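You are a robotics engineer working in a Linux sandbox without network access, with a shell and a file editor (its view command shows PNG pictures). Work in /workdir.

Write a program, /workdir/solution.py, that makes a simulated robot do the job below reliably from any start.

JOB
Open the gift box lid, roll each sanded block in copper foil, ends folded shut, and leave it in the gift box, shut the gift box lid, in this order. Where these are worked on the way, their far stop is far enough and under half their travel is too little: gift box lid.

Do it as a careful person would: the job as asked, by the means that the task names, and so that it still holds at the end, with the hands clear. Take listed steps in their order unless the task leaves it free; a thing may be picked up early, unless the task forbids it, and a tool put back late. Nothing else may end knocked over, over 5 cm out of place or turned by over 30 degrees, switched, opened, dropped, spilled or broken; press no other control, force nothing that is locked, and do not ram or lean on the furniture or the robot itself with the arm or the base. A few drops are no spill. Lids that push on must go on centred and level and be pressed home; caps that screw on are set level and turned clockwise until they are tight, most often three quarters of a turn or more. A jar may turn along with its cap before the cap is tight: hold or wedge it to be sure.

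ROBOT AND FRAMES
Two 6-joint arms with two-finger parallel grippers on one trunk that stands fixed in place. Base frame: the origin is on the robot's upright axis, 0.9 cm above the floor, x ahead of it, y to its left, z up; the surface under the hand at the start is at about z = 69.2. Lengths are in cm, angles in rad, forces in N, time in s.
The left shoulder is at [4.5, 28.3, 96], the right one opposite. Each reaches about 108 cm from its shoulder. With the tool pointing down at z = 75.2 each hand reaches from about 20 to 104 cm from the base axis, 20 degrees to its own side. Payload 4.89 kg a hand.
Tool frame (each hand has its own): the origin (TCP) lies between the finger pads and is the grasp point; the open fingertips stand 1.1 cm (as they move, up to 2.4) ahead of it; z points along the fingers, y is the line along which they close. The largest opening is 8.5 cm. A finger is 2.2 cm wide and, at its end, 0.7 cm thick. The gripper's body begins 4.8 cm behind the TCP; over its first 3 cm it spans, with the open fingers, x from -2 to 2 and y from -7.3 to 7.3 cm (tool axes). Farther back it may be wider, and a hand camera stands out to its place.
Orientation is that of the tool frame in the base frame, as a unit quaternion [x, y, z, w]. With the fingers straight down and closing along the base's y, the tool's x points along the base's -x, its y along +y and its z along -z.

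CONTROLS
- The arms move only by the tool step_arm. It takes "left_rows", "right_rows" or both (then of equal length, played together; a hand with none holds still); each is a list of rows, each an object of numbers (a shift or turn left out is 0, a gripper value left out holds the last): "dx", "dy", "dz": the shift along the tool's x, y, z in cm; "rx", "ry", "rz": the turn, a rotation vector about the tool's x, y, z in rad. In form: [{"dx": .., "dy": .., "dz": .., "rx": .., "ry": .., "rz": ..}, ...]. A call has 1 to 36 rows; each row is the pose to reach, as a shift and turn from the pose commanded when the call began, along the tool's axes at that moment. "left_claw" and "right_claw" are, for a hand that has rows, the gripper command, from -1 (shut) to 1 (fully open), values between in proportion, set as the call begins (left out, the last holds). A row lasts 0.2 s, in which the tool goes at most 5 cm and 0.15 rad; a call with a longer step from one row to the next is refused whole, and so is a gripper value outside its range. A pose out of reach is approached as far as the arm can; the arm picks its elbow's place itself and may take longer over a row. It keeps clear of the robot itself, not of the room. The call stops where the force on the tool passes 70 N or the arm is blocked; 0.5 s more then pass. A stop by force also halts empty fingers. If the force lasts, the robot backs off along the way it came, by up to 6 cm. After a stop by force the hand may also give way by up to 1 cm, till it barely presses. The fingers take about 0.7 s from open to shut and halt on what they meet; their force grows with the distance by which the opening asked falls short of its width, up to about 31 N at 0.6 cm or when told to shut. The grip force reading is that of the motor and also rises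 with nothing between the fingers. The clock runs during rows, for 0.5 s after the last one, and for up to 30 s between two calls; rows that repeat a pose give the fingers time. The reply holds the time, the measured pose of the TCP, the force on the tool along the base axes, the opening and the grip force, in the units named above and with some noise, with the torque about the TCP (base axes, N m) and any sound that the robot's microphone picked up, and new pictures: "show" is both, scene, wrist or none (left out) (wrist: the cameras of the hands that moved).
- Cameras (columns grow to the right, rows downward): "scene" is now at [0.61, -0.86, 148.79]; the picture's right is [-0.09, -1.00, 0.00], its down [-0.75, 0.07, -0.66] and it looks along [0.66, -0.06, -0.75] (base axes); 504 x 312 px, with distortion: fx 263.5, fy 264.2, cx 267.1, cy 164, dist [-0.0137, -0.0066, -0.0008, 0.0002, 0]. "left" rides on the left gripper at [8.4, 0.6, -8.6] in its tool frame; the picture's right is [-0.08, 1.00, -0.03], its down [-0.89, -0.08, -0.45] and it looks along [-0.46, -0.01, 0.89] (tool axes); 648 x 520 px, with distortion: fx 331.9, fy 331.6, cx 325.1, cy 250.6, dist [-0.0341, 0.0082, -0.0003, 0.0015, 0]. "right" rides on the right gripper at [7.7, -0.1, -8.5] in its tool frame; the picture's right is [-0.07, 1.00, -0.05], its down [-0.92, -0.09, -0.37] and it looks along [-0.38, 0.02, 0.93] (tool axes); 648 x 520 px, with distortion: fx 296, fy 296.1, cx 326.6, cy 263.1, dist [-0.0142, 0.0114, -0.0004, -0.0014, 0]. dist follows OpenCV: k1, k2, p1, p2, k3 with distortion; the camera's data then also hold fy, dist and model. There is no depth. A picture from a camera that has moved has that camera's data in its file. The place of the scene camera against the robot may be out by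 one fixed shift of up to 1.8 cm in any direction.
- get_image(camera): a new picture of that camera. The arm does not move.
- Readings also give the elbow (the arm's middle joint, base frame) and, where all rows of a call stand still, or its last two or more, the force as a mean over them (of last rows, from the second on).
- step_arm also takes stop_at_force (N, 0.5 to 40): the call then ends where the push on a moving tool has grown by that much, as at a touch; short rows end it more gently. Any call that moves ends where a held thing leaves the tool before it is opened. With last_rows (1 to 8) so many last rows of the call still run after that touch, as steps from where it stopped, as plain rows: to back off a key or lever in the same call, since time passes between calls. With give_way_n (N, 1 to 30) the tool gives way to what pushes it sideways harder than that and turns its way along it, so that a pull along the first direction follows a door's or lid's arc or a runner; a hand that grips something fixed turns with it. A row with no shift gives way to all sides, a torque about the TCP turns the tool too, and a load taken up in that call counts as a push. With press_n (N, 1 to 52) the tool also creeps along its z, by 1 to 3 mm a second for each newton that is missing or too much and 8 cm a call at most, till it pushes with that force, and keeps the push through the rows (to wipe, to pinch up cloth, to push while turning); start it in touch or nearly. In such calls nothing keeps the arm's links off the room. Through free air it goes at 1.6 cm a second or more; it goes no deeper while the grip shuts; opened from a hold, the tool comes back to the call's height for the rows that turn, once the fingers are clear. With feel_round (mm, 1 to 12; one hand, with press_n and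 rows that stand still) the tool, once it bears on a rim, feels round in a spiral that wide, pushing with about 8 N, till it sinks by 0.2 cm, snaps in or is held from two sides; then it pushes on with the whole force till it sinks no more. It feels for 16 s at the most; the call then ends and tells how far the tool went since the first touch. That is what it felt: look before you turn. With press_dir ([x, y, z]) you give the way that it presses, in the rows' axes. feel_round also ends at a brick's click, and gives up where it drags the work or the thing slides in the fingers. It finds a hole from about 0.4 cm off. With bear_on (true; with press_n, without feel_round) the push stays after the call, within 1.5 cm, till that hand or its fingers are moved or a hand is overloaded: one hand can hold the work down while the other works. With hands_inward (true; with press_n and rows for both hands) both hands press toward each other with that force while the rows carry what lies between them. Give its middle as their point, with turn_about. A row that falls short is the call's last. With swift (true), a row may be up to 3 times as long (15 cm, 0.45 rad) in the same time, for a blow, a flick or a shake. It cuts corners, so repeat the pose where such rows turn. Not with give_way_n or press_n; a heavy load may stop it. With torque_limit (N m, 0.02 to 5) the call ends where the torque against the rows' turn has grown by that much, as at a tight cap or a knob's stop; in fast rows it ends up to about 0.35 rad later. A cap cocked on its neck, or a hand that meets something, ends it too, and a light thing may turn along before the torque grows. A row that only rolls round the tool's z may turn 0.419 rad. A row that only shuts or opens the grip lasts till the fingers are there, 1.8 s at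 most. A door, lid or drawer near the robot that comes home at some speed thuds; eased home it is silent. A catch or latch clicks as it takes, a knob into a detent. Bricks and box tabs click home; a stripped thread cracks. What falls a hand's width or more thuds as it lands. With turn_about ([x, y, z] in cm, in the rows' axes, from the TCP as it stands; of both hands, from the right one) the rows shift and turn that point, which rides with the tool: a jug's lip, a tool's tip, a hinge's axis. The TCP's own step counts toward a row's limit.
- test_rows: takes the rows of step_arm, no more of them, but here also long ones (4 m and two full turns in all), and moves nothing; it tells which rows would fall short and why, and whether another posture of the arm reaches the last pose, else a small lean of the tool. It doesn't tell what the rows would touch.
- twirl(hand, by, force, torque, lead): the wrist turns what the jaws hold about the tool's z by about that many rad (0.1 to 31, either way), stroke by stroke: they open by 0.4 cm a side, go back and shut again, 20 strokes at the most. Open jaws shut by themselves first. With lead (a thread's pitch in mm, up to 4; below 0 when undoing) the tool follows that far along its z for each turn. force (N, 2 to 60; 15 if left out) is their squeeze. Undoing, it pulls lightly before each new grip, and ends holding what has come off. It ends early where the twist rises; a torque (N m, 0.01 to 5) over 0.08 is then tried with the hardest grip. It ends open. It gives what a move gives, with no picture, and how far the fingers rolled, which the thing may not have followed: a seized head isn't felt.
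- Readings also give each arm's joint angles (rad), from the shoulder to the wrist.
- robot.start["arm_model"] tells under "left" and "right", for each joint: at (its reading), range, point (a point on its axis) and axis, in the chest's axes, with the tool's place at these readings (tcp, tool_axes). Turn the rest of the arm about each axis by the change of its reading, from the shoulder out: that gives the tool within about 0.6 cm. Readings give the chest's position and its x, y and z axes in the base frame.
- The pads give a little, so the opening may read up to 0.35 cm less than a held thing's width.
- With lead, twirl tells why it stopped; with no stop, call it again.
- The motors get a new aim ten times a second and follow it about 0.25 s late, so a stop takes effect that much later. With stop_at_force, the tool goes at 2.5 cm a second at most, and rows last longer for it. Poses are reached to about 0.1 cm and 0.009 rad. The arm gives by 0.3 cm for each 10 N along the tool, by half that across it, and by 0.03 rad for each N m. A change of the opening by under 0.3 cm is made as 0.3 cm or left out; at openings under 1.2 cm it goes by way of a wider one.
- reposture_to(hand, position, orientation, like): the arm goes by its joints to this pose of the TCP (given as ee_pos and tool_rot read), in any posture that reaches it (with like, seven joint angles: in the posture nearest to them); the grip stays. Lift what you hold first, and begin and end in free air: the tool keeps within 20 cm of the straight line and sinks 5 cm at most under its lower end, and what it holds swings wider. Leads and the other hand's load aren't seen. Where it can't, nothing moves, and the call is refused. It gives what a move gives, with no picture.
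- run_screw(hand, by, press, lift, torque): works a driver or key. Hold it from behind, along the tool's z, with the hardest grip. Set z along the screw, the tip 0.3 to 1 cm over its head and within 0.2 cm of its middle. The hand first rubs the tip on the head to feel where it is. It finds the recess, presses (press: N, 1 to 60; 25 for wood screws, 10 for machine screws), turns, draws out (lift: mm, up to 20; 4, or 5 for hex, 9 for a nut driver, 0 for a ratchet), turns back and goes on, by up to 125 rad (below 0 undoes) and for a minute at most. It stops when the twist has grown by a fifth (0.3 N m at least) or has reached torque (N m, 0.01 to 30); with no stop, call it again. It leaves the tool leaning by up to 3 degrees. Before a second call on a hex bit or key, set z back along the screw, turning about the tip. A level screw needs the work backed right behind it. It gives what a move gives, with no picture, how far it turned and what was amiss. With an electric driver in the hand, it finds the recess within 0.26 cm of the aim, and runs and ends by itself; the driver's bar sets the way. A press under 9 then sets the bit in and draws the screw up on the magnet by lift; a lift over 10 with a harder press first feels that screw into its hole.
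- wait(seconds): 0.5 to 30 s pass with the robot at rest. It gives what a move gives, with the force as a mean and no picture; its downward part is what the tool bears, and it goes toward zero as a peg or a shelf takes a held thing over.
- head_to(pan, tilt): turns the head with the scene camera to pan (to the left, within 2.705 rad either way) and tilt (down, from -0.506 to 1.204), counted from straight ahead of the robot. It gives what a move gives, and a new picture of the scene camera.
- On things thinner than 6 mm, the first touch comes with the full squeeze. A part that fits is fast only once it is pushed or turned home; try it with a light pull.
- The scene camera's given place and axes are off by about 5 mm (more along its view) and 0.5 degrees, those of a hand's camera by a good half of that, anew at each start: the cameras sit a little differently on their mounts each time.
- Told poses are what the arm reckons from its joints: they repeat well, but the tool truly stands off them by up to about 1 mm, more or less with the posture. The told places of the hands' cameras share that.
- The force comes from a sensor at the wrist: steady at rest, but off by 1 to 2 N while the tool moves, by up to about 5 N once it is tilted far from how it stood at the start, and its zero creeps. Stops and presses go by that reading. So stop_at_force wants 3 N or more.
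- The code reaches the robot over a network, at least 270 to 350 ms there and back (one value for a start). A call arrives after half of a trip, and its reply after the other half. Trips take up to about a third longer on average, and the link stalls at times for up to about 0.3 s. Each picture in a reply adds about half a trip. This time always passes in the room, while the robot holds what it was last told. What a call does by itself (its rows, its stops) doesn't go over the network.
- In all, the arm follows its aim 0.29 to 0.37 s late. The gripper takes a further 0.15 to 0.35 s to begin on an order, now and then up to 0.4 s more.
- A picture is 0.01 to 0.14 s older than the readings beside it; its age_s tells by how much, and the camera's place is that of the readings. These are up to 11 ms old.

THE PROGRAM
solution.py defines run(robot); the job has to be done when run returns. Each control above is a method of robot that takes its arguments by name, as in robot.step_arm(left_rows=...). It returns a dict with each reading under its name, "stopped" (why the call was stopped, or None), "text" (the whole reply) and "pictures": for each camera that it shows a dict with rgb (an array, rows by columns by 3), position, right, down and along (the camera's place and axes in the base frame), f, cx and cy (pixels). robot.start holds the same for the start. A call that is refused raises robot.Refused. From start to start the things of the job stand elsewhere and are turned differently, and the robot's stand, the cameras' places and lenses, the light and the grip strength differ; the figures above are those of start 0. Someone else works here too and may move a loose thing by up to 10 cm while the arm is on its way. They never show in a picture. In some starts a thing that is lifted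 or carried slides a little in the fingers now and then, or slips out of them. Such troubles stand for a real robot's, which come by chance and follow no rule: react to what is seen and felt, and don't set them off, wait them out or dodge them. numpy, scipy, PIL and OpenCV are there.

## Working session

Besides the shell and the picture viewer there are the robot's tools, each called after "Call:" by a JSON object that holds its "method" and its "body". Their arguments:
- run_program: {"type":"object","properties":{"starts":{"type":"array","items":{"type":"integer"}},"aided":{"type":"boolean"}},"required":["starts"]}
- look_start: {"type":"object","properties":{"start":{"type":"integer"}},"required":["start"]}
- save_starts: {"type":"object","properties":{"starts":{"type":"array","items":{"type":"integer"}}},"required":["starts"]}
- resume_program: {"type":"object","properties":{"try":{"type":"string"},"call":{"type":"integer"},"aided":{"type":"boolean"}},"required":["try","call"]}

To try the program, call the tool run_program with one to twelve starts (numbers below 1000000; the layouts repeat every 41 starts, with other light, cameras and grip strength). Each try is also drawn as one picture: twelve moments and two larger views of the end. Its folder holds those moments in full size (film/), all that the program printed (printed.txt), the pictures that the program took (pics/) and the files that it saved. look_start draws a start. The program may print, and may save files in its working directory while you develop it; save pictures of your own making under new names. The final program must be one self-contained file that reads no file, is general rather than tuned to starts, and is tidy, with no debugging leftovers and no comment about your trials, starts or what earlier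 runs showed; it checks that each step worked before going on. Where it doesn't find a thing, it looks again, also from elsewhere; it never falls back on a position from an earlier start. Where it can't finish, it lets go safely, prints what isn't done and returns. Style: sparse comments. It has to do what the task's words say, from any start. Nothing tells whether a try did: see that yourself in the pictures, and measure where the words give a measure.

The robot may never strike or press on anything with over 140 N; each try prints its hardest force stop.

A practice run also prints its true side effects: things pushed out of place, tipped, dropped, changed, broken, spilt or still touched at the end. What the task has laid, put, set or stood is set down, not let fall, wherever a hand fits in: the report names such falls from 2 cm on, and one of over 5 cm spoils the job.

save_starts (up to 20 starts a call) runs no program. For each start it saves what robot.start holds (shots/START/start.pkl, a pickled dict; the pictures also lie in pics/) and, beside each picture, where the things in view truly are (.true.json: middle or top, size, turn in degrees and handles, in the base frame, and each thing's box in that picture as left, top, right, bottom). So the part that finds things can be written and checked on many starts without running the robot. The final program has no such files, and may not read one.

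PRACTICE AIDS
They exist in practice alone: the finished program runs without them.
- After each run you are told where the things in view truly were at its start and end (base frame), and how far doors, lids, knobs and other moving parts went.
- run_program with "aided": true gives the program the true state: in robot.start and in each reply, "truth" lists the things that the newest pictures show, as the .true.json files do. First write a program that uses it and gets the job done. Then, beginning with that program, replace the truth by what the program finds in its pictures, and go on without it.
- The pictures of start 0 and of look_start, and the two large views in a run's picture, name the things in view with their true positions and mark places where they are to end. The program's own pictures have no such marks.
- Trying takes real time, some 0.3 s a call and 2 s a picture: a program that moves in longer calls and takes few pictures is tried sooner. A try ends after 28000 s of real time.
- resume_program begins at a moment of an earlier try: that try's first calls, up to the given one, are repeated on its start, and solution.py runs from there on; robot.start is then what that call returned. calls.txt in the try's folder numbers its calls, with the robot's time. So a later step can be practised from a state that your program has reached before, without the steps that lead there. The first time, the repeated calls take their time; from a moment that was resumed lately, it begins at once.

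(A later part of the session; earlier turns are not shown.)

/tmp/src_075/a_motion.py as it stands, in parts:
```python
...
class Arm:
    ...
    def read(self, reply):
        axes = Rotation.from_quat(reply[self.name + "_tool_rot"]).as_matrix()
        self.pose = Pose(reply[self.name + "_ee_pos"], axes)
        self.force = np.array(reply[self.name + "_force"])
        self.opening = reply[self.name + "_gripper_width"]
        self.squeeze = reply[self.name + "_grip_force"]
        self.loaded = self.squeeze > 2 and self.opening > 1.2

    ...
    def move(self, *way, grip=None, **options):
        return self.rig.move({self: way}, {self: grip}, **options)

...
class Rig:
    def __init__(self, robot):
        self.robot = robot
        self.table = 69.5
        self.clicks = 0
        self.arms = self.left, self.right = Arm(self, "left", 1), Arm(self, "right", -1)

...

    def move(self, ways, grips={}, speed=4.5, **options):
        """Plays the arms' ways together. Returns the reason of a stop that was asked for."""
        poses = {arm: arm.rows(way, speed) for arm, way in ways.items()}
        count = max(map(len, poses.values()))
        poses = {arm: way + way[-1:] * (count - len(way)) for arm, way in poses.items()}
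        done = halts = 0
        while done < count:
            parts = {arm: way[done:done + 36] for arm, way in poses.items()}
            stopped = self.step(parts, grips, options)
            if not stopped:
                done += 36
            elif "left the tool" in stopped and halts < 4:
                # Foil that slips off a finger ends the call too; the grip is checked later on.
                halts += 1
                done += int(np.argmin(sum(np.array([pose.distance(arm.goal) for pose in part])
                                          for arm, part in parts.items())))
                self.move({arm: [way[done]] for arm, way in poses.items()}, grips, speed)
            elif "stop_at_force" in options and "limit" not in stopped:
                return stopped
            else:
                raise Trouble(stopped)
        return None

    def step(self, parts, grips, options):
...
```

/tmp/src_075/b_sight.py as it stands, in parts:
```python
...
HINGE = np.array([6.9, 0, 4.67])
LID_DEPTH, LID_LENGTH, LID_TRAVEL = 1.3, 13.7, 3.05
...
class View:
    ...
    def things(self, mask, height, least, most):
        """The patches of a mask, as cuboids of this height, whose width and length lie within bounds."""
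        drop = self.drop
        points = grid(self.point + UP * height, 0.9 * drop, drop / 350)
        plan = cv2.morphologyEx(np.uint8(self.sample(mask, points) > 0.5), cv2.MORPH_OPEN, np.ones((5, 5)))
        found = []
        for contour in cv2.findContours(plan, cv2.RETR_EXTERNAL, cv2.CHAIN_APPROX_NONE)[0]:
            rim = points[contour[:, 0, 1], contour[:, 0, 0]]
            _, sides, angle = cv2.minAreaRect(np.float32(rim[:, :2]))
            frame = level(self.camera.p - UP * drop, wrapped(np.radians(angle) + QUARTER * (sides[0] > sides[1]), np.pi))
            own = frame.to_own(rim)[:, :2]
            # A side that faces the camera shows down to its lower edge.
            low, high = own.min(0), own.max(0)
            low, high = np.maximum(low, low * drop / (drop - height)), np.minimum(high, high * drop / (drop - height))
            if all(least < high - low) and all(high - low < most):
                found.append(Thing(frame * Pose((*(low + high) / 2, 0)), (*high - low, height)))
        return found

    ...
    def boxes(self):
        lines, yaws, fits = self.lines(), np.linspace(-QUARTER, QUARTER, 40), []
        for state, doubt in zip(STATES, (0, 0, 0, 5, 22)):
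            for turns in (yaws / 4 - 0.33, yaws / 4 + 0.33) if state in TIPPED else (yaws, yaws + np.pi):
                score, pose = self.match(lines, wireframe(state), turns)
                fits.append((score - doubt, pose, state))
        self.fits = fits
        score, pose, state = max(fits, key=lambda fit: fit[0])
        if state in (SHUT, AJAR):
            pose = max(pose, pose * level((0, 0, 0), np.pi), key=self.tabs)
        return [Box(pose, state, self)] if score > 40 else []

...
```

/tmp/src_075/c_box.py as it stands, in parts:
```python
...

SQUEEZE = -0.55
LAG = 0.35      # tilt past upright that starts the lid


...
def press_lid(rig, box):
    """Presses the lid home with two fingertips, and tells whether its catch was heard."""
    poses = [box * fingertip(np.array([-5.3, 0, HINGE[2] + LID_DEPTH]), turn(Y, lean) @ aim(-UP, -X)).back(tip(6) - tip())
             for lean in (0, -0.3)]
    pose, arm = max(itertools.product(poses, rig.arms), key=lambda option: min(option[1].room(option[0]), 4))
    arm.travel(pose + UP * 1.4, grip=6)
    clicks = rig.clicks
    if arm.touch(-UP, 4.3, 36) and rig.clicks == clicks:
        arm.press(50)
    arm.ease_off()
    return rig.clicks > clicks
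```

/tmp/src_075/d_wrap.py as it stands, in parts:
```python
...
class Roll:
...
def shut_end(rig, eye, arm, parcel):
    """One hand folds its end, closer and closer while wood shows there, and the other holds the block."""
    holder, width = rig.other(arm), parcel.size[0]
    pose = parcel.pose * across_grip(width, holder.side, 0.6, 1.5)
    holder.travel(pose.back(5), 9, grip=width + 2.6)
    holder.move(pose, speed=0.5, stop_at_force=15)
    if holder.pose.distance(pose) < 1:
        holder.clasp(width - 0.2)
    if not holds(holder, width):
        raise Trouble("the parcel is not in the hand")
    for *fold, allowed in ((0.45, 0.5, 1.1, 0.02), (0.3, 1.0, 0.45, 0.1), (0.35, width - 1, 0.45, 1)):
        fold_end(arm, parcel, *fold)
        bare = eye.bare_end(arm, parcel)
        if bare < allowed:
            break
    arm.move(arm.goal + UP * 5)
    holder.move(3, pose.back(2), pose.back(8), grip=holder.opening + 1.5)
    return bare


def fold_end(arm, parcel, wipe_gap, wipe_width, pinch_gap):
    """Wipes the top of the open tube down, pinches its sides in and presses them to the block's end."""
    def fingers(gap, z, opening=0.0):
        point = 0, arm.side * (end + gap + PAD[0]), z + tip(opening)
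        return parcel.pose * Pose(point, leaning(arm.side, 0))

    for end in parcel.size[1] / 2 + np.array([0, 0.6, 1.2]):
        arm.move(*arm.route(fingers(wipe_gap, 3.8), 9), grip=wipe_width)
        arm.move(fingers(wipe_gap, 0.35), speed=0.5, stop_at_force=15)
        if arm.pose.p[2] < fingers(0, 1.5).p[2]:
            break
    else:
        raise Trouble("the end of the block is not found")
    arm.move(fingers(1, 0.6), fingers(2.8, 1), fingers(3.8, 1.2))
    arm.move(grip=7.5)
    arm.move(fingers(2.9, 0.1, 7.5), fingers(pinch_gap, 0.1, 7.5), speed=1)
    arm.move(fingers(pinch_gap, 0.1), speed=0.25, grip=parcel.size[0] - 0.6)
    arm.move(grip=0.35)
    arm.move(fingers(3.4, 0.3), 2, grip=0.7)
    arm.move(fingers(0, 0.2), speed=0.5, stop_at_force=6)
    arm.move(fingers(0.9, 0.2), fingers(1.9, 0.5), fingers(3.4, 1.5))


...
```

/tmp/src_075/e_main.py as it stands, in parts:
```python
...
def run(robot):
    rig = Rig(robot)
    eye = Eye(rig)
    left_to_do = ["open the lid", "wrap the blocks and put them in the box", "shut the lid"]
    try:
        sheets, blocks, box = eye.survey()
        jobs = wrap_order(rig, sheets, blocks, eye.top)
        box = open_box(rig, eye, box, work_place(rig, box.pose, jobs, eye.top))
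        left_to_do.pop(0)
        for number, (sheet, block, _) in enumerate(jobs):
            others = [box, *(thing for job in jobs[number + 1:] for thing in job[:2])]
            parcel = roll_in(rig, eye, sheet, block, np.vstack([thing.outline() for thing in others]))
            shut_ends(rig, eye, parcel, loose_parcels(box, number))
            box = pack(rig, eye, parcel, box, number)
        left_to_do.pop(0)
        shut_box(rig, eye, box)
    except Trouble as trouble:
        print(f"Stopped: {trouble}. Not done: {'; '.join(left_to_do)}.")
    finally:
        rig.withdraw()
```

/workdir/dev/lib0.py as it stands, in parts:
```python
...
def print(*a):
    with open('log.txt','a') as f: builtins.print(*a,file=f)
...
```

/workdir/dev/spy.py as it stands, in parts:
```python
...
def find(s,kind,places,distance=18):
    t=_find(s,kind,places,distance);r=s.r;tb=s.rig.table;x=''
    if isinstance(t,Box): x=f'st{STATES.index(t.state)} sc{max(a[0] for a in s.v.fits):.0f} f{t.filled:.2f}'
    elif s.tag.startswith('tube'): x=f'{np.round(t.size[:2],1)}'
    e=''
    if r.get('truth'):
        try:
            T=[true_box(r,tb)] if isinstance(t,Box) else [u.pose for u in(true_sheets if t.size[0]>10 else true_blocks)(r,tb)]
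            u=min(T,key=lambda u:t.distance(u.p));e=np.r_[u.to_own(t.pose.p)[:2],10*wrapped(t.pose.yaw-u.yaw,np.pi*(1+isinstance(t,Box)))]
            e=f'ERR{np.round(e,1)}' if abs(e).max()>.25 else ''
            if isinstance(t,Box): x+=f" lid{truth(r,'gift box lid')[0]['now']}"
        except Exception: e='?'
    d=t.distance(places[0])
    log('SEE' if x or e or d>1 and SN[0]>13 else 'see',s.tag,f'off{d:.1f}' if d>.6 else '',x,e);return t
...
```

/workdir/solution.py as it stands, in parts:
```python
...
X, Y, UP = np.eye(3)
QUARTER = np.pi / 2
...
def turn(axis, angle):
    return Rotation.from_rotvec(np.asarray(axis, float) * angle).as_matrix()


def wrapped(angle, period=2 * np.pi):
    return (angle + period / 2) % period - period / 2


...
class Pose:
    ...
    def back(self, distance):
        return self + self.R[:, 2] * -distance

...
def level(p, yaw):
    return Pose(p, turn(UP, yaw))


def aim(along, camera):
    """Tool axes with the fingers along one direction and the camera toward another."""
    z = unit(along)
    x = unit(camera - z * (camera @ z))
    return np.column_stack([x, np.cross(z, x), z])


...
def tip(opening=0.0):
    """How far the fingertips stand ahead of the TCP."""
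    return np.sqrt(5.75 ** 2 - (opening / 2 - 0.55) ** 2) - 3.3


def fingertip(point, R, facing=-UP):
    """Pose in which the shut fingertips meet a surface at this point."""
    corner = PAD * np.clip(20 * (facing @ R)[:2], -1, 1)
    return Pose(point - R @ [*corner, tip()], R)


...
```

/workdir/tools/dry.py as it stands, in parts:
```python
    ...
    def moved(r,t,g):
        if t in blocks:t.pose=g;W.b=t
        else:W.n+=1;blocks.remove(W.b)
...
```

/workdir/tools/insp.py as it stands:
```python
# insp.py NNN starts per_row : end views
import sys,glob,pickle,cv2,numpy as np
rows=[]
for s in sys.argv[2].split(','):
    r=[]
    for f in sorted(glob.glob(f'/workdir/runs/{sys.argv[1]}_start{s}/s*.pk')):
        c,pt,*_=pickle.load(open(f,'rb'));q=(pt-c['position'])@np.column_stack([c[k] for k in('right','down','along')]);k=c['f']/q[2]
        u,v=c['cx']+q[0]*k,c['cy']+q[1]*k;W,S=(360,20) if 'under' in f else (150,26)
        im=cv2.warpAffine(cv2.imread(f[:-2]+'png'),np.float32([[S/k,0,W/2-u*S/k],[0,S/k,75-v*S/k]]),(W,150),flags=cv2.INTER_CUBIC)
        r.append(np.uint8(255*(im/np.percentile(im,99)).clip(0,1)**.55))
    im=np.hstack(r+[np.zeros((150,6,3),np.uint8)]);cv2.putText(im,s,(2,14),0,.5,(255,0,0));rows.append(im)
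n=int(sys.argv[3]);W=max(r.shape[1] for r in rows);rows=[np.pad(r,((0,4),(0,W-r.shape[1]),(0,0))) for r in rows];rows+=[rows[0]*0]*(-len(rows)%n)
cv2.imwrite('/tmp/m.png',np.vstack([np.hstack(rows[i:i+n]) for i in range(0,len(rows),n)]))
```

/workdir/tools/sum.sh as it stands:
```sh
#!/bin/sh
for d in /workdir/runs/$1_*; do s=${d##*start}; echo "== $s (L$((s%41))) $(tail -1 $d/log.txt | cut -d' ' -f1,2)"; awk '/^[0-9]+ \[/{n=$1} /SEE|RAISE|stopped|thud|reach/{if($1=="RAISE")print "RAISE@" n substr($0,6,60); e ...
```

Call:
{"method": "run_program", "body": {"starts": [4109,4129,4110,50,12,5,9,29,10,91,30,70], "aided": true}}

```text
start 4109: the program ran to its end; ended at 322 s after 130 calls; force stops 0; side effects: none; picture: runs/076_start4109/film.png
truly, at the start (base frame, cm): gift box lid middle [75.5, 20.4, 75.9], turned to -0.0 degrees (shut 0.0, open 175.0); gift box top [75.6, 20.4, 70.8], turned -68.0 degrees; copper foil sheet middle [54.2, 21.9, 70.6], its own corners [[44.2, 29.7, 70.8], [47.6, 11.0, 70.8], [64.3, 14.1, 70.8], [60.9, 32.8, 70.8]], 100% lying open; copper foil sheet middle [58.4, -0.7, 70.6], its own corners [[48.3, 7.1, 70.8], [51.7, -11.6, 70.8], [68.4, -8.6, 70.8], [65.0, 10.1, 70.8]], 100% lying open; sanded block middle [53.8, 35.5, 71.5], turned -3.0 degrees; sanded block middle [77.7, -3.5, 71.5], turned 34.0 degrees
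truly, at the end (base frame, cm): gift box lid middle [75.5, 20.4, 75.9], turned to -0.0 degrees (shut 0.0, open 175.0); gift box top [75.6, 20.4, 70.8], turned -68.0 degrees; copper foil sheet middle [54.2, 21.9, 70.6], its own corners [[44.2, 29.7, 70.8], [47.6, 11.0, 70.8], [64.3, 14.1, 70.8], [60.9, 32.8, 70.8]], 100% lying open; copper foil sheet middle [55.7, -1.5, 71.6], its own corners [[55.0, 5.5, 71.7], [56.0, -7.8, 71.9], [57.5, -9.0, 70.6], [54.1, 6.0, 70.6]], 16% lying open; sanded block middle [53.8, 35.5, 71.5], turned -3.0 degrees; sanded block middle [56.0, -1.3, 71.7], turned -80.0 degrees; gift box middle [75.4, 20.3, 72.9], turned -68.0 degrees
truly, parts that move: gift box lid turns from 0 (shut) to 175 (open) degrees: -0 at the start, -0 to -0 on the way, -0 at the end

start 4129: the program ran to its end; ended at 334 s after 136 calls; force stops 0; side effects: none; picture: runs/076_start4129/film.png
truly, at the start (base frame, cm): gift box lid middle [92.6, -26.0, 76.0], turned to -0.0 degrees (shut 0.0, open 175.0); gift box top [92.7, -26.0, 70.9], turned -36.0 degrees; copper foil sheet middle [68.3, -8.7, 70.6], its own corners [[62.2, 2.5, 70.9], [57.9, -16.0, 70.9], [74.4, -19.8, 70.9], [78.8, -1.3, 70.9]], 100% lying open; copper foil sheet middle [63.1, -31.1, 70.6], its own corners [[57.0, -19.9, 70.9], [52.7, -38.4, 70.9], [69.2, -42.3, 70.9], [73.6, -23.8, 70.9]], 100% lying open; sanded block middle [73.2, 8.9, 71.5], turned 1.0 degrees; sanded block middle [84.6, -46.4, 71.5], turned -51.0 degrees
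truly, at the end (base frame, cm): gift box lid middle [86.6, -20.0, 76.0], turned to -0.0 degrees (shut 0.0, open 175.0); gift box top [86.7, -20.0, 70.9], turned -90.0 degrees; copper foil sheet middle [60.3, -7.0, 71.6], its own corners [[62.3, -0.3, 71.5], [59.8, -13.4, 71.1], [59.8, -14.5, 70.6], [62.4, 0.2, 70.6]], 16% lying open; copper foil sheet middle [63.1, -31.1, 70.6], its own corners [[57.0, -19.9, 70.9], [52.7, -38.4, 70.9], [69.2, -42.3, 70.9], [73.6, -23.8, 70.9]], 100% lying open; sanded block middle [60.7, -7.0, 71.7], turned 76.0 degrees; gift box middle [86.5, -20.0, 72.9], turned -90.0 degrees
truly, parts that move: gift box lid turns from 0 (shut) to 175 (open) degrees: -0 at the start, -0 to -0 on the way, -0 at the end

start 4110: the program ran to its end; ended at 299 s after 130 calls; force stops 0; side effects: none; picture: runs/076_start4110/film.png
truly, at the start (base frame, cm): gift box lid middle [72.3, 15.7, 75.1], turned to -0.0 degrees (shut 0.0, open 175.0); gift box top [72.4, 15.7, 70.0], turned -115.0 degrees; copper foil sheet middle [47.3, 26.9, 69.8], its own corners [[36.7, 34.0, 70.0], [41.5, 15.6, 70.0], [57.9, 19.8, 70.0], [53.2, 38.2, 70.0]], 100% lying open; copper foil sheet middle [53.1, 4.6, 69.8], its own corners [[42.5, 11.7, 70.0], [47.2, -6.7, 70.0], [63.7, -2.5, 70.0], [59.0, 15.9, 70.0]], 100% lying open; sanded block middle [73.1, 31.2, 70.6], turned 11.0 degrees; sanded block middle [69.7, -6.7, 70.6], turned 39.0 degrees
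truly, at the end (base frame, cm): gift box lid middle [73.5, 16.2, 75.1], turned to -0.0 degrees (shut 0.0, open 175.0); gift box top [73.6, 16.2, 70.0], turned -113.0 degrees; copper foil sheet middle [47.3, 26.9, 69.8], its own corners [[36.7, 34.0, 70.0], [41.5, 15.6, 70.0], [57.9, 19.8, 70.0], [53.2, 38.2, 70.0]], 100% lying open; copper foil sheet middle [50.4, 4.0, 70.9], its own corners [[49.7, 10.3, 70.5], [53.6, -2.2, 71.4], [52.2, -2.5, 71.3], [49.1, 11.6, 69.7]], 17% lying open; sanded block middle [73.1, 31.2, 70.6], turned 11.0 degrees; sanded block middle [50.8, 3.8, 70.7], turned -76.0 degrees; gift box middle [73.4, 16.2, 72.1], turned -113.0 degrees
truly, parts that move: gift box lid turns from 0 (shut) to 175 (open) degrees: -0 at the start, -0 to -0 on the way, -0 at the end

start 50: the program ran to its end; ended at 303 s after 129 calls; force stops 0; side effects: none; picture: runs/076_start50/film.png
truly, at the start (base frame, cm): gift box lid middle [75.5, 20.4, 75.9], turned to -0.0 degrees (shut 0.0, open 175.0); gift box top [75.6, 20.4, 70.8], turned -68.0 degrees; copper foil sheet middle [54.2, 21.9, 70.6], its own corners [[44.2, 29.7, 70.8], [47.6, 11.0, 70.8], [64.3, 14.1, 70.8], [60.9, 32.8, 70.8]], 100% lying open; copper foil sheet middle [58.4, -0.7, 70.6], its own corners [[48.3, 7.1, 70.8], [51.7, -11.6, 70.8], [68.4, -8.6, 70.8], [65.0, 10.1, 70.8]], 100% lying open; sanded block middle [53.8, 35.5, 71.5], turned -3.0 degrees; sanded block middle [77.7, -3.5, 71.5], turned 34.0 degrees
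truly, at the end (base frame, cm): gift box lid middle [75.5, 20.4, 75.9], turned to -0.0 degrees (shut 0.0, open 175.0); gift box top [75.6, 20.4, 70.8], turned -68.0 degrees; copper foil sheet middle [54.2, 21.9, 70.6], its own corners [[44.2, 29.7, 70.8], [47.6, 11.0, 70.8], [64.3, 14.1, 70.8], [60.9, 32.8, 70.8]], 100% lying open; copper foil sheet middle [55.7, -1.3, 71.6], its own corners [[55.2, 5.4, 71.8], [57.0, -7.5, 71.1], [58.2, -8.4, 70.6], [54.7, 5.2, 70.6]], 16% lying open; sanded block middle [53.8, 35.5, 71.5], turned -3.0 degrees; sanded block middle [56.1, -1.2, 71.7], turned -80.0 degrees; gift box middle [75.4, 20.3, 72.9], turned -68.0 degrees
truly, parts that move: gift box lid turns from 0 (shut) to 175 (open) degrees: -0 at the start, -0 to -0 on the way, -0 at the end

start 12: the program ran to its end; ended at 311 s after 132 calls; force stops 0; side effects: none; picture: runs/076_start12/film.png
truly, at the start (base frame, cm): gift box lid middle [72.8, 9.7, 75.7], turned to -0.0 degrees (shut 0.0, open 175.0); gift box top [72.9, 9.6, 70.7], turned -96.0 degrees; copper foil sheet middle [51.3, 19.0, 70.4], its own corners [[41.6, 27.2, 70.7], [44.2, 8.4, 70.7], [61.0, 10.7, 70.7], [58.4, 29.5, 70.7]], 100% lying open; copper foil sheet middle [54.4, -3.8, 70.4], its own corners [[44.8, 4.5, 70.7], [47.3, -14.4, 70.7], [64.1, -12.1, 70.7], [61.6, 6.7, 70.7]], 100% lying open; sanded block middle [58.2, 38.9, 71.3], turned -159.0 degrees; sanded block middle [76.4, -12.3, 71.3], turned -163.0 degrees
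truly, at the end (base frame, cm): gift box lid middle [72.9, 9.7, 75.7], turned to -0.0 degrees (shut 0.0, open 175.0); gift box top [73.0, 9.7, 70.7], turned -96.0 degrees; copper foil sheet middle [51.3, 19.0, 70.4], its own corners [[41.6, 27.2, 70.7], [44.2, 8.4, 70.7], [61.0, 10.7, 70.7], [58.4, 29.5, 70.7]], 100% lying open; copper foil sheet middle [51.8, -4.3, 71.5], its own corners [[51.2, 3.0, 71.8], [51.5, -10.7, 71.6], [53.5, -12.0, 70.4], [51.5, 3.1, 70.4]], 16% lying open; sanded block middle [58.2, 38.9, 71.3], turned -159.0 degrees; sanded block middle [52.1, -4.2, 71.4], turned -83.0 degrees; gift box middle [72.8, 9.8, 72.7], turned -96.0 degrees
truly, parts that move: gift box lid turns from 0 (shut) to 175 (open) degrees: -0 at the start, -0 to -0 on the way, -0 at the end

start 5: the program ran to its end; ended at 366 s after 141 calls; force stops 0; side effects: none; picture: runs/076_start5/film.png
truly, at the start (base frame, cm): gift box lid middle [91.1, 21.0, 76.1], turned to -0.0 degrees (shut 0.0, open 175.0); gift box top [91.1, 20.9, 71.0], turned -176.0 degrees; copper foil sheet middle [64.3, 30.6, 70.8], its own corners [[54.5, 38.7, 71.0], [57.4, 19.9, 71.0], [74.1, 22.5, 71.0], [71.2, 41.3, 71.0]], 100% lying open; copper foil sheet middle [67.8, 7.9, 70.8], its own corners [[58.0, 16.0, 71.0], [60.9, -2.8, 71.0], [77.7, -0.2, 71.0], [74.8, 18.5, 71.0]], 100% lying open; sanded block middle [90.8, 49.2, 71.6], turned -150.0 degrees; sanded block middle [83.1, -4.8, 71.6], turned 87.0 degrees
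truly, at the end (base frame, cm): gift box lid middle [86.9, 15.0, 76.1], turned to -0.0 degrees (shut 0.0, open 175.0); gift box top [87.0, 15.0, 71.0], turned -90.0 degrees; copper foil sheet middle [64.3, 30.6, 70.8], its own corners [[54.5, 38.7, 71.0], [57.4, 19.9, 71.0], [74.1, 22.5, 71.0], [71.2, 41.3, 71.0]], 100% lying open; copper foil sheet middle [59.8, 6.6, 71.7], its own corners [[59.0, 13.6, 70.9], [61.1, 0.3, 71.4], [62.3, -0.7, 71.0], [58.5, 13.9, 70.9]], 16% lying open; sanded block middle [90.8, 49.2, 71.6], turned -150.0 degrees; sanded block middle [60.0, 6.8, 71.6], turned -81.0 degrees; gift box middle [86.8, 15.0, 73.1], turned -90.0 degrees
truly, parts that move: gift box lid turns from 0 (shut) to 175 (open) degrees: -0 at the start, -0 to -0 on the way, -0 at the end

start 9: the program ran to its end; ended at 314 s after 129 calls; force stops 0; side effects: none; picture: runs/076_start9/film.png
truly, at the start (base frame, cm): gift box lid middle [75.5, 20.4, 75.9], turned to -0.0 degrees (shut 0.0, open 175.0); gift box top [75.6, 20.4, 70.8], turned -68.0 degrees; copper foil sheet middle [54.2, 21.9, 70.6], its own corners [[44.2, 29.7, 70.8], [47.6, 11.0, 70.8], [64.3, 14.1, 70.8], [60.9, 32.8, 70.8]], 100% lying open; copper foil sheet middle [58.4, -0.7, 70.6], its own corners [[48.3, 7.1, 70.8], [51.7, -11.6, 70.8], [68.4, -8.6, 70.8], [65.0, 10.1, 70.8]], 100% lying open; sanded block middle [53.8, 35.5, 71.5], turned -3.0 degrees; sanded block middle [77.7, -3.5, 71.5], turned 34.0 degrees; gift box middle [75.4, 20.3, 72.9], turned -68.0 degrees
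truly, at the end (base frame, cm): gift box lid middle [75.5, 20.4, 75.9], turned to -0.0 degrees (shut 0.0, open 175.0); gift box top [75.6, 20.4, 70.8], turned -68.0 degrees; copper foil sheet middle [54.2, 21.9, 70.6], its own corners [[44.2, 29.7, 70.8], [47.6, 11.0, 70.8], [64.3, 14.1, 70.8], [60.9, 32.8, 70.8]], 100% lying open; copper foil sheet middle [55.7, -1.5, 71.6], its own corners [[55.1, 5.3, 71.5], [57.1, -7.5, 71.1], [57.3, -9.3, 70.6], [54.3, 5.4, 71.2]], 17% lying open; sanded block middle [53.8, 35.5, 71.5], turned -3.0 degrees; sanded block middle [56.0, -1.2, 71.7], turned -80.0 degrees; gift box middle [75.4, 20.3, 72.9], turned -68.0 degrees
truly, parts that move: gift box lid turns from 0 (shut) to 175 (open) degrees: -0 at the start, -0 to -0 on the way, -0 at the end

start 29: the program ran to its end; ended at 339 s after 138 calls; force stops 0; side effects: none; picture: runs/076_start29/film.png
truly, at the start (base frame, cm): gift box lid middle [92.6, -26.0, 76.0], turned to -0.0 degrees (shut 0.0, open 175.0); gift box top [92.7, -26.0, 70.9], turned -36.0 degrees; copper foil sheet middle [68.3, -8.7, 70.6], its own corners [[62.2, 2.5, 70.9], [57.9, -16.0, 70.9], [74.4, -19.8, 70.9], [78.8, -1.3, 70.9]], 100% lying open; copper foil sheet middle [63.1, -31.1, 70.6], its own corners [[57.0, -19.9, 70.9], [52.7, -38.4, 70.9], [69.2, -42.3, 70.9], [73.6, -23.8, 70.9]], 100% lying open; sanded block middle [73.2, 8.9, 71.5], turned 1.0 degrees; sanded block middle [84.6, -46.4, 71.5], turned -51.0 degrees
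truly, at the end (base frame, cm): gift box lid middle [86.6, -19.9, 76.0], turned to -0.0 degrees (shut 0.0, open 175.0); gift box top [86.7, -19.9, 70.9], turned -90.0 degrees; copper foil sheet middle [60.3, -6.9, 71.6], its own corners [[62.3, 0.1, 71.7], [58.1, -12.8, 72.0], [58.9, -14.9, 71.2], [62.6, 0.9, 70.9]], 16% lying open; copper foil sheet middle [63.1, -31.1, 70.6], its own corners [[57.0, -19.9, 70.9], [52.7, -38.4, 70.9], [69.2, -42.3, 70.9], [73.6, -23.8, 70.9]], 100% lying open; sanded block middle [60.7, -6.8, 71.7], turned 77.0 degrees; sanded block middle [84.6, -46.4, 71.5], turned -51.0 degrees; gift box middle [86.5, -19.9, 72.9], turned -90.0 degrees
truly, parts that move: gift box lid turns from 0 (shut) to 175 (open) degrees: -0 at the start, -0 to -0 on the way, -0 at the end

start 10: the program ran to its end; ended at 310 s after 128 calls; force stops 0; side effects: none; picture: runs/076_start10/film.png
truly, at the start (base frame, cm): gift box lid middle [72.3, 15.7, 75.1], turned to -0.0 degrees (shut 0.0, open 175.0); gift box top [72.4, 15.7, 70.0], turned -115.0 degrees; copper foil sheet middle [47.3, 26.9, 69.8], its own corners [[36.7, 34.0, 70.0], [41.5, 15.6, 70.0], [57.9, 19.8, 70.0], [53.2, 38.2, 70.0]], 100% lying open; copper foil sheet middle [53.1, 4.6, 69.8], its own corners [[42.5, 11.7, 70.0], [47.2, -6.7, 70.0], [63.7, -2.5, 70.0], [59.0, 15.9, 70.0]], 100% lying open; sanded block middle [73.1, 31.2, 70.6], turned 11.0 degrees; sanded block middle [69.7, -6.7, 70.6], turned 39.0 degrees; gift box middle [72.2, 15.8, 72.1], turned -115.0 degrees
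truly, at the end (base frame, cm): gift box lid middle [73.6, 16.3, 75.1], turned to -0.0 degrees (shut 0.0, open 175.0); gift box top [73.7, 16.2, 70.0], turned -113.0 degrees; copper foil sheet middle [47.3, 26.9, 69.8], its own corners [[36.7, 34.0, 70.0], [41.5, 15.6, 70.0], [57.9, 19.8, 70.0], [53.2, 38.2, 70.0]], 100% lying open; copper foil sheet middle [50.5, 4.1, 70.9], its own corners [[50.2, 10.2, 70.4], [53.1, -2.5, 70.9], [52.4, -2.6, 69.8], [48.6, 10.2, 69.8]], 16% lying open; sanded block middle [73.1, 31.2, 70.6], turned 11.0 degrees; sanded block middle [51.0, 3.7, 70.7], turned -75.0 degrees; gift box middle [73.5, 16.3, 72.1], turned -113.0 degrees
truly, parts that move: gift box lid turns from 0 (shut) to 175 (open) degrees: -0 at the start, -0 to -0 on the way, -0 at the end

start 91: the program ran to its end; ended at 313 s after 129 calls; force stops 0; side effects: none; picture: runs/076_start91/film.png
truly, at the start (base frame, cm): gift box lid middle [75.5, 20.4, 75.9], turned to -0.0 degrees (shut 0.0, open 175.0); gift box top [75.6, 20.4, 70.8], turned -68.0 degrees; copper foil sheet middle [54.2, 21.9, 70.6], its own corners [[44.2, 29.7, 70.8], [47.6, 11.0, 70.8], [64.3, 14.1, 70.8], [60.9, 32.8, 70.8]], 100% lying open; copper foil sheet middle [58.4, -0.7, 70.6], its own corners [[48.3, 7.1, 70.8], [51.7, -11.6, 70.8], [68.4, -8.6, 70.8], [65.0, 10.1, 70.8]], 100% lying open; sanded block middle [53.8, 35.5, 71.5], turned -3.0 degrees; sanded block middle [77.7, -3.5, 71.5], turned 34.0 degrees
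truly, at the end (base frame, cm): gift box lid middle [75.5, 20.4, 75.9], turned to -0.0 degrees (shut 0.0, open 175.0); copper foil sheet middle [54.2, 21.9, 70.6], its own corners [[44.2, 29.7, 70.8], [47.6, 11.0, 70.8], [64.3, 14.1, 70.8], [60.9, 32.8, 70.8]], 100% lying open; copper foil sheet middle [55.7, -1.5, 71.6], its own corners [[55.1, 5.4, 71.2], [58.2, -7.4, 71.6], [57.2, -8.9, 71.3], [55.2, 5.8, 70.6]], 17% lying open; sanded block middle [53.8, 35.5, 71.5], turned -3.0 degrees; sanded block middle [56.0, -1.2, 71.7], turned -80.0 degrees; gift box middle [75.4, 20.3, 72.9], turned -68.0 degrees
truly, parts that move: gift box lid turns from 0 (shut) to 175 (open) degrees: -0 at the start, -0 to -0 on the way, -0 at the end

start 30: the program ran to its end; ended at 340 s after 141 calls; force stops 0; side effects: none; picture: runs/076_start30/film.png
truly, at the start (base frame, cm): gift box lid middle [88.7, 9.2, 74.7], turned to -0.0 degrees (shut 0.0, open 175.0); gift box top [88.7, 9.3, 69.6], turned -16.0 degrees; copper foil sheet middle [67.3, 8.4, 69.4], its own corners [[59.7, 18.6, 69.6], [58.0, -0.4, 69.6], [74.9, -1.8, 69.6], [76.6, 17.1, 69.6]], 100% lying open; copper foil sheet middle [65.4, -14.5, 69.4], its own corners [[57.8, -4.3, 69.6], [56.1, -23.3, 69.6], [73.0, -24.7, 69.6], [74.7, -5.8, 69.6]], 100% lying open; sanded block middle [83.1, 23.0, 70.2], turned 172.0 degrees; sanded block middle [83.3, -24.1, 70.2], turned -48.0 degrees
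truly, at the end (base frame, cm): gift box lid middle [86.6, 5.3, 74.7], turned to -0.0 degrees (shut 0.0, open 175.0); gift box top [86.7, 5.3, 69.6], turned -89.0 degrees; copper foil sheet middle [59.2, 9.0, 70.3], its own corners [[60.9, 15.5, 69.7], [60.1, 2.5, 70.1], [59.0, 1.1, 69.3], [60.2, 16.6, 69.5]], 17% lying open; copper foil sheet middle [65.4, -14.5, 69.4], its own corners [[57.8, -4.3, 69.6], [56.1, -23.3, 69.6], [73.0, -24.7, 69.6], [74.7, -5.8, 69.6]], 100% lying open; gift box middle [86.5, 5.3, 71.7], turned -89.0 degrees
truly, parts that move: gift box lid turns from 0 (shut) to 175 (open) degrees: -0 at the start, -0 to -0 on the way, -0 at the end

start 70: the program ran to its end; ended at 343 s after 140 calls; force stops 0; side effects: none; picture: runs/076_start70/film.png
truly, at the start (base frame, cm): gift box lid middle [92.6, -26.0, 76.0], turned to -0.0 degrees (shut 0.0, open 175.0); gift box top [92.7, -26.0, 70.9], turned -36.0 degrees; copper foil sheet middle [68.3, -8.7, 70.6], its own corners [[62.2, 2.5, 70.9], [57.9, -16.0, 70.9], [74.4, -19.8, 70.9], [78.8, -1.3, 70.9]], 100% lying open; copper foil sheet middle [63.1, -31.1, 70.6], its own corners [[57.0, -19.9, 70.9], [52.7, -38.4, 70.9], [69.2, -42.3, 70.9], [73.6, -23.8, 70.9]], 100% lying open; sanded block middle [73.2, 8.9, 71.5], turned 1.0 degrees; sanded block middle [84.6, -46.4, 71.5], turned -51.0 degrees
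truly, at the end (base frame, cm): gift box lid middle [86.7, -20.1, 76.0], turned to -0.0 degrees (shut 0.0, open 175.0); gift box top [86.8, -20.1, 70.9], turned -90.0 degrees; copper foil sheet middle [60.2, -7.1, 71.6], its own corners [[62.2, -0.1, 71.6], [58.8, -13.3, 71.5], [59.5, -13.9, 70.6], [62.0, 0.4, 70.8]], 16% lying open; copper foil sheet middle [63.1, -31.1, 70.6], its own corners [[57.0, -19.9, 70.9], [52.7, -38.4, 70.9], [69.2, -42.3, 70.9], [73.6, -23.8, 70.9]], 100% lying open; sanded block middle [60.6, -7.0, 71.7], turned 76.0 degrees; sanded block middle [84.6, -46.4, 71.5], turned -51.0 degrees; gift box middle [86.6, -20.1, 72.9], turned -90.0 degrees
truly, parts that move: gift box lid turns from 0 (shut) to 175 (open) degrees: -0 at the start, -0 to -0 on the way, -0 at the end
```

```bash
cd /workdir; S=4109,4129,4110,50,12,5,9,29,10,91,30,70; python3 tools/insp.py 076 $S 1 && for s in $(echo $S | tr ',' ' '); do echo $s $(grep -h 'SEE bare\|RAISE' runs/076_start$s/log.txt | sed 's/SEE bare[lr]//'); done
```

```text
4109 0.0 0.0 0.0 0.0 0.0 0.0 0.0 0.0
4129 0.0 0.0 0.0 0.01 0.0 0.0 0.0 0.0
4110 0.0 0.01 0.01 0.01 0.0 0.0 0.0 0.01
50 0.0 0.0 0.01 0.0 0.0 0.0 0.0 0.0
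12 0.0 0.0 0.03 0.04 0.0 0.0 0.0 0.0
5 0.0 0.0 0.01 0.02 0.0 0.0 0.0 0.01
9 0.0 0.0 0.0 0.01 0.0 0.0 0.0 0.02
29 0.0 0.0 0.05 0.06 0.0 0.01 0.0 0.0
10 0.0 0.0 0.0 0.02 0.0 0.0 0.02 0.0
91 0.0 0.0 0.0 0.02 0.0 0.0 0.0 0.0
30 0.0 0.0 0.0 0.0 0.0 0.0 0.0 0.0
70 0.0 0.01 0.03 0.06 0.0 0.01 0.0 0.02
```

View /tmp/m.png

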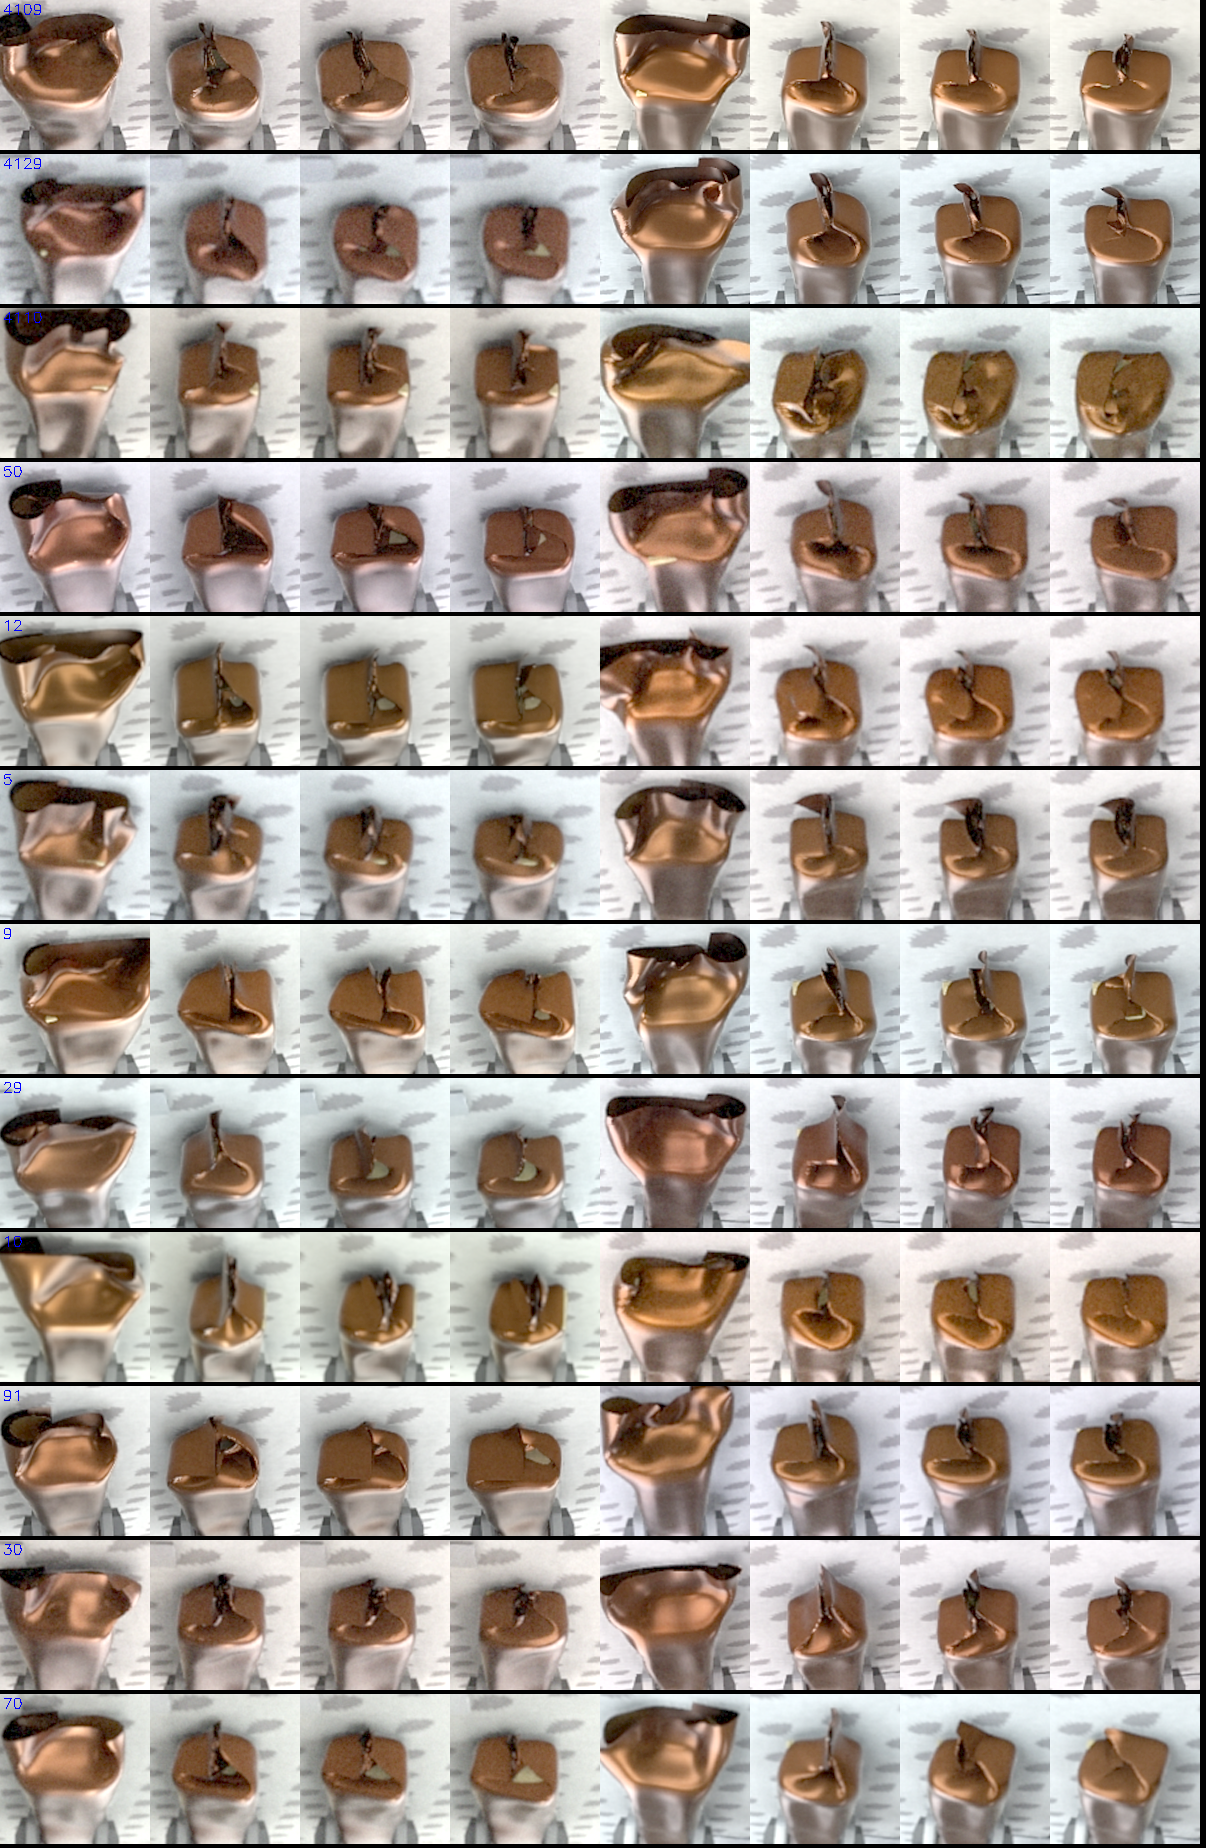

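```bash
cd /workdir && python3 - <<'E'
p='src/d_wrap.py';s=open(p).read()
s=s.replace('''    for *fold, allowed in ((0.45, 0.5, 1.1, 0.02), (0.3, 1.0, 0.45, 0.1), (0.35, width - 1, 0.45, 1)):
''','''    for *fold, allowed in ((0.5, 0.5, 1.0, 0.05), (0.35, 1.0, 0.55, 0.15), (0.4, width - 1, 0.5, 1)):
''')
s=s.replace('''    arm.move(fingers(0, 0.2), speed=0.5, stop_at_force=6)
    arm.move(fingers(0.9, 0.2), fingers(1.9, 0.5), fingers(3.4, 1.5))
''','''    arm.move(fingers(0.4, 0.2), speed=0.5, stop_at_force=6)
    arm.move(fingers(1.3, 0.2), fingers(1.9, 0.5), fingers(3.4, 1.5))
''')
s=s.replace("pinches its sides in and presses them to the block's end.","pinches its sides in and pushes them flat.")
open(p,'w').write(s)
p='src/b_sight.py';s=open(p).read()
s=s.replace("        self.fits = fits\n","")
open(p,'w').write(s)
p='src/e_main.py';s=open(p).read()
s=s.replace("    except Trouble as trouble:\n        print(","    except (Trouble, robot.Refused, ValueError, IndexError, cv2.error) as trouble:\n        print(")
open(p,'w').write(s)
p='src/c_box.py';s=open(p).read()
s=s.replace('''SQUEEZE = -0.55
LAG = 0.35      # tilt past upright that starts the lid
''','''SQUEEZE = -0.55  # gap asked between a finger and the wall that it holds
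LAG = 0.35       # tilt past upright that starts the lid
''')
open(p,'w').write(s)
p='src/a_motion.py';s=open(p).read()
s=s.replace("        self.table = 69.5\n","        self.table = 69.5  # rough, till it has been felt\n")
s=s.replace("def move(self, ways, grips={}, speed=4.5, **options):","def move(self, ways, grips=None, speed=4.5, **options):").replace("stopped = self.step(parts, grips, options)","stopped = self.step(parts, grips or {}, options)")
open(p,'w').write(s)
p='dev/spy.py';s=open(p).read()
s=s.replace(" sc{max(a[0] for a in s.v.fits):.0f}","")
open(p,'w').write(s)
E
tools/build.sh; wc solution.py; awk 'length>120{print FILENAME": "FNR": "length}' solution.py; python3 -m pyflakes solution.py 2>&1 | head; python3 - <<'E'
import ast,re
s=open('/workdir/solution.py').read();t=ast.parse(s)
names=[n.name for n in ast.walk(t) if isinstance(n,(ast.FunctionDef,ast.ClassDef))]+re.findall(r'\b[A-Z_]{3,}\b',s)+re.findall(r'self\.(\w+)',s)
print([n for n in set(names) if len(re.findall(r'\b'+n+r'\b',s))<2])
E
grep -n '#' solution.py | cut -c1-150; grep -n 'open(\|print(\|log(' solution.py
```

```text
 1366  7726 61789 solution.py
solution.py: 409: 121
solution.py: 890: 122
python3.13: No module named pyflakes
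['TCP', 'run', 'MORPH_OPEN', 'MORPH_TOPHAT', 'RETR_EXTERNAL', '__add__', '__mul__', 'CHAIN_APPROX_NONE']
14:PAD = np.array([1.1, 0.5])  # half section of the shut fingertips
15:CLEAR = 13.0                # travel height over the table
22:# ---------------------------------------------------------------- geometry
117:# ---------------------------------------------------------------- arms
228:        self.table = 69.5  # rough, till it has been felt
250:                # Foil that slips off a finger ends the call too; the grip is checked later on.
281:            # Rows are relative, so the reckoned goal is drawn to the reading after each long free move.
302:# ---------------------------------------------------------------- sight
304:BLOCK_SHAPE = 0.216  # width to length
306:# Box frame: origin under its middle, x toward the hinge, z up.
311:SLUMPED = 1.08  # tilt at which the box rests on its fallen lid
312:HEEL = 4.0      # how far the origin of a tipped box lies beyond the edge that it stands on
313:# The ways the box can rest, as its tilt and the lid's angle.
377:        # Burnt-out parts of the picture lose the camera's colour cast.
411:            # A side that faces the camera shows down to its lower edge.
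662:# ---------------------------------------------------------------- the gift box
664:SQUEEZE = -0.55  # gap asked between a finger and the wall that it holds
665:LAG = 0.35       # tilt past upright that starts the lid
901:# ---------------------------------------------------------------- wrapping
902:# Sheet and parcel frames: x is the way the block rolls, y runs along the block.
904:FLAP = 4.2       # foil left before the block
905:SPAN = 2.6       # each hand's distance from the middle of the block while rolling
1222:# ---------------------------------------------------------------- the job
1298:        # The turns of foil can lie askew, so a small shift of the outline is none of the block.
369:        r, g, b = np.log(rgb + 6).transpose(2, 0, 1)
1309:                    print("Some wood still shows at one end of a parcel.")
1364:        print(f"Stopped: {trouble}. Not done: {'; '.join(left_to_do)}.")
```

```bash
cd /workdir && python3 - <<'E'
p='src/b_sight.py';s=open(p).read()
s=s.replace('''            frame = level(self.camera.p - UP * drop, wrapped(np.radians(angle) + QUARTER * (sides[0] > sides[1]), np.pi))
''','''            yaw = wrapped(np.radians(angle) + QUARTER * (sides[0] > sides[1]), np.pi)
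            frame = level(self.camera.p - UP * drop, yaw)
''')
open(p,'w').write(s)
p='src/c_box.py';s=open(p).read()
s=s.replace('''    poses = [box * fingertip(np.array([-5.3, 0, HINGE[2] + LID_DEPTH]), turn(Y, lean) @ aim(-UP, -X)).back(tip(6) - tip())
             for lean in (0, -0.3)]
''','''    point = np.array([-5.3, 0, HINGE[2] + LID_DEPTH])
    poses = [box * fingertip(point, turn(Y, lean) @ aim(-UP, -X)).back(tip(6) - tip()) for lean in (0, -0.3)]
''')
open(p,'w').write(s)
p='src/e_main.py';s=open(p).read()
s=s.replace("# The turns of foil can lie askew, so a small shift of the outline is none of the block.","# Foil can lie askew round the block, so only a large shift means that the block has moved.")
open(p,'w').write(s)
E
tools/build.sh; python3 tools/dry.py 0 7 24 | cut -c1-150; rm -rf /tmp/src_077; cp -r src /tmp/src_077; md5sum solution.py
```

```text
0 [55. -2.] -0.14 768 carry[76.  5.]-0.4>[76.  5.]-0.2 {}
7 [63.  5.] -0.01 771 carry[86. -3.]-1.0>[86. -1.]0.0 {}
24 [40.  4.] -0.17 809 carry[60. -2.]-0.5>[68. -2.]-0.2 slide10 slide12 {'box_hand_over': -0.3}
{'pic': 28, 'feel_table': 9, 'look': 128, 'carry_box': 16, 'open_lid': 17, 'undo_catch': 32, 'lay_down': 19, 'pick_up': 44, 'set_down': 41, 'raise_fla
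ec7a6c18709480189f64e4f4167ef7b4  solution.py
```

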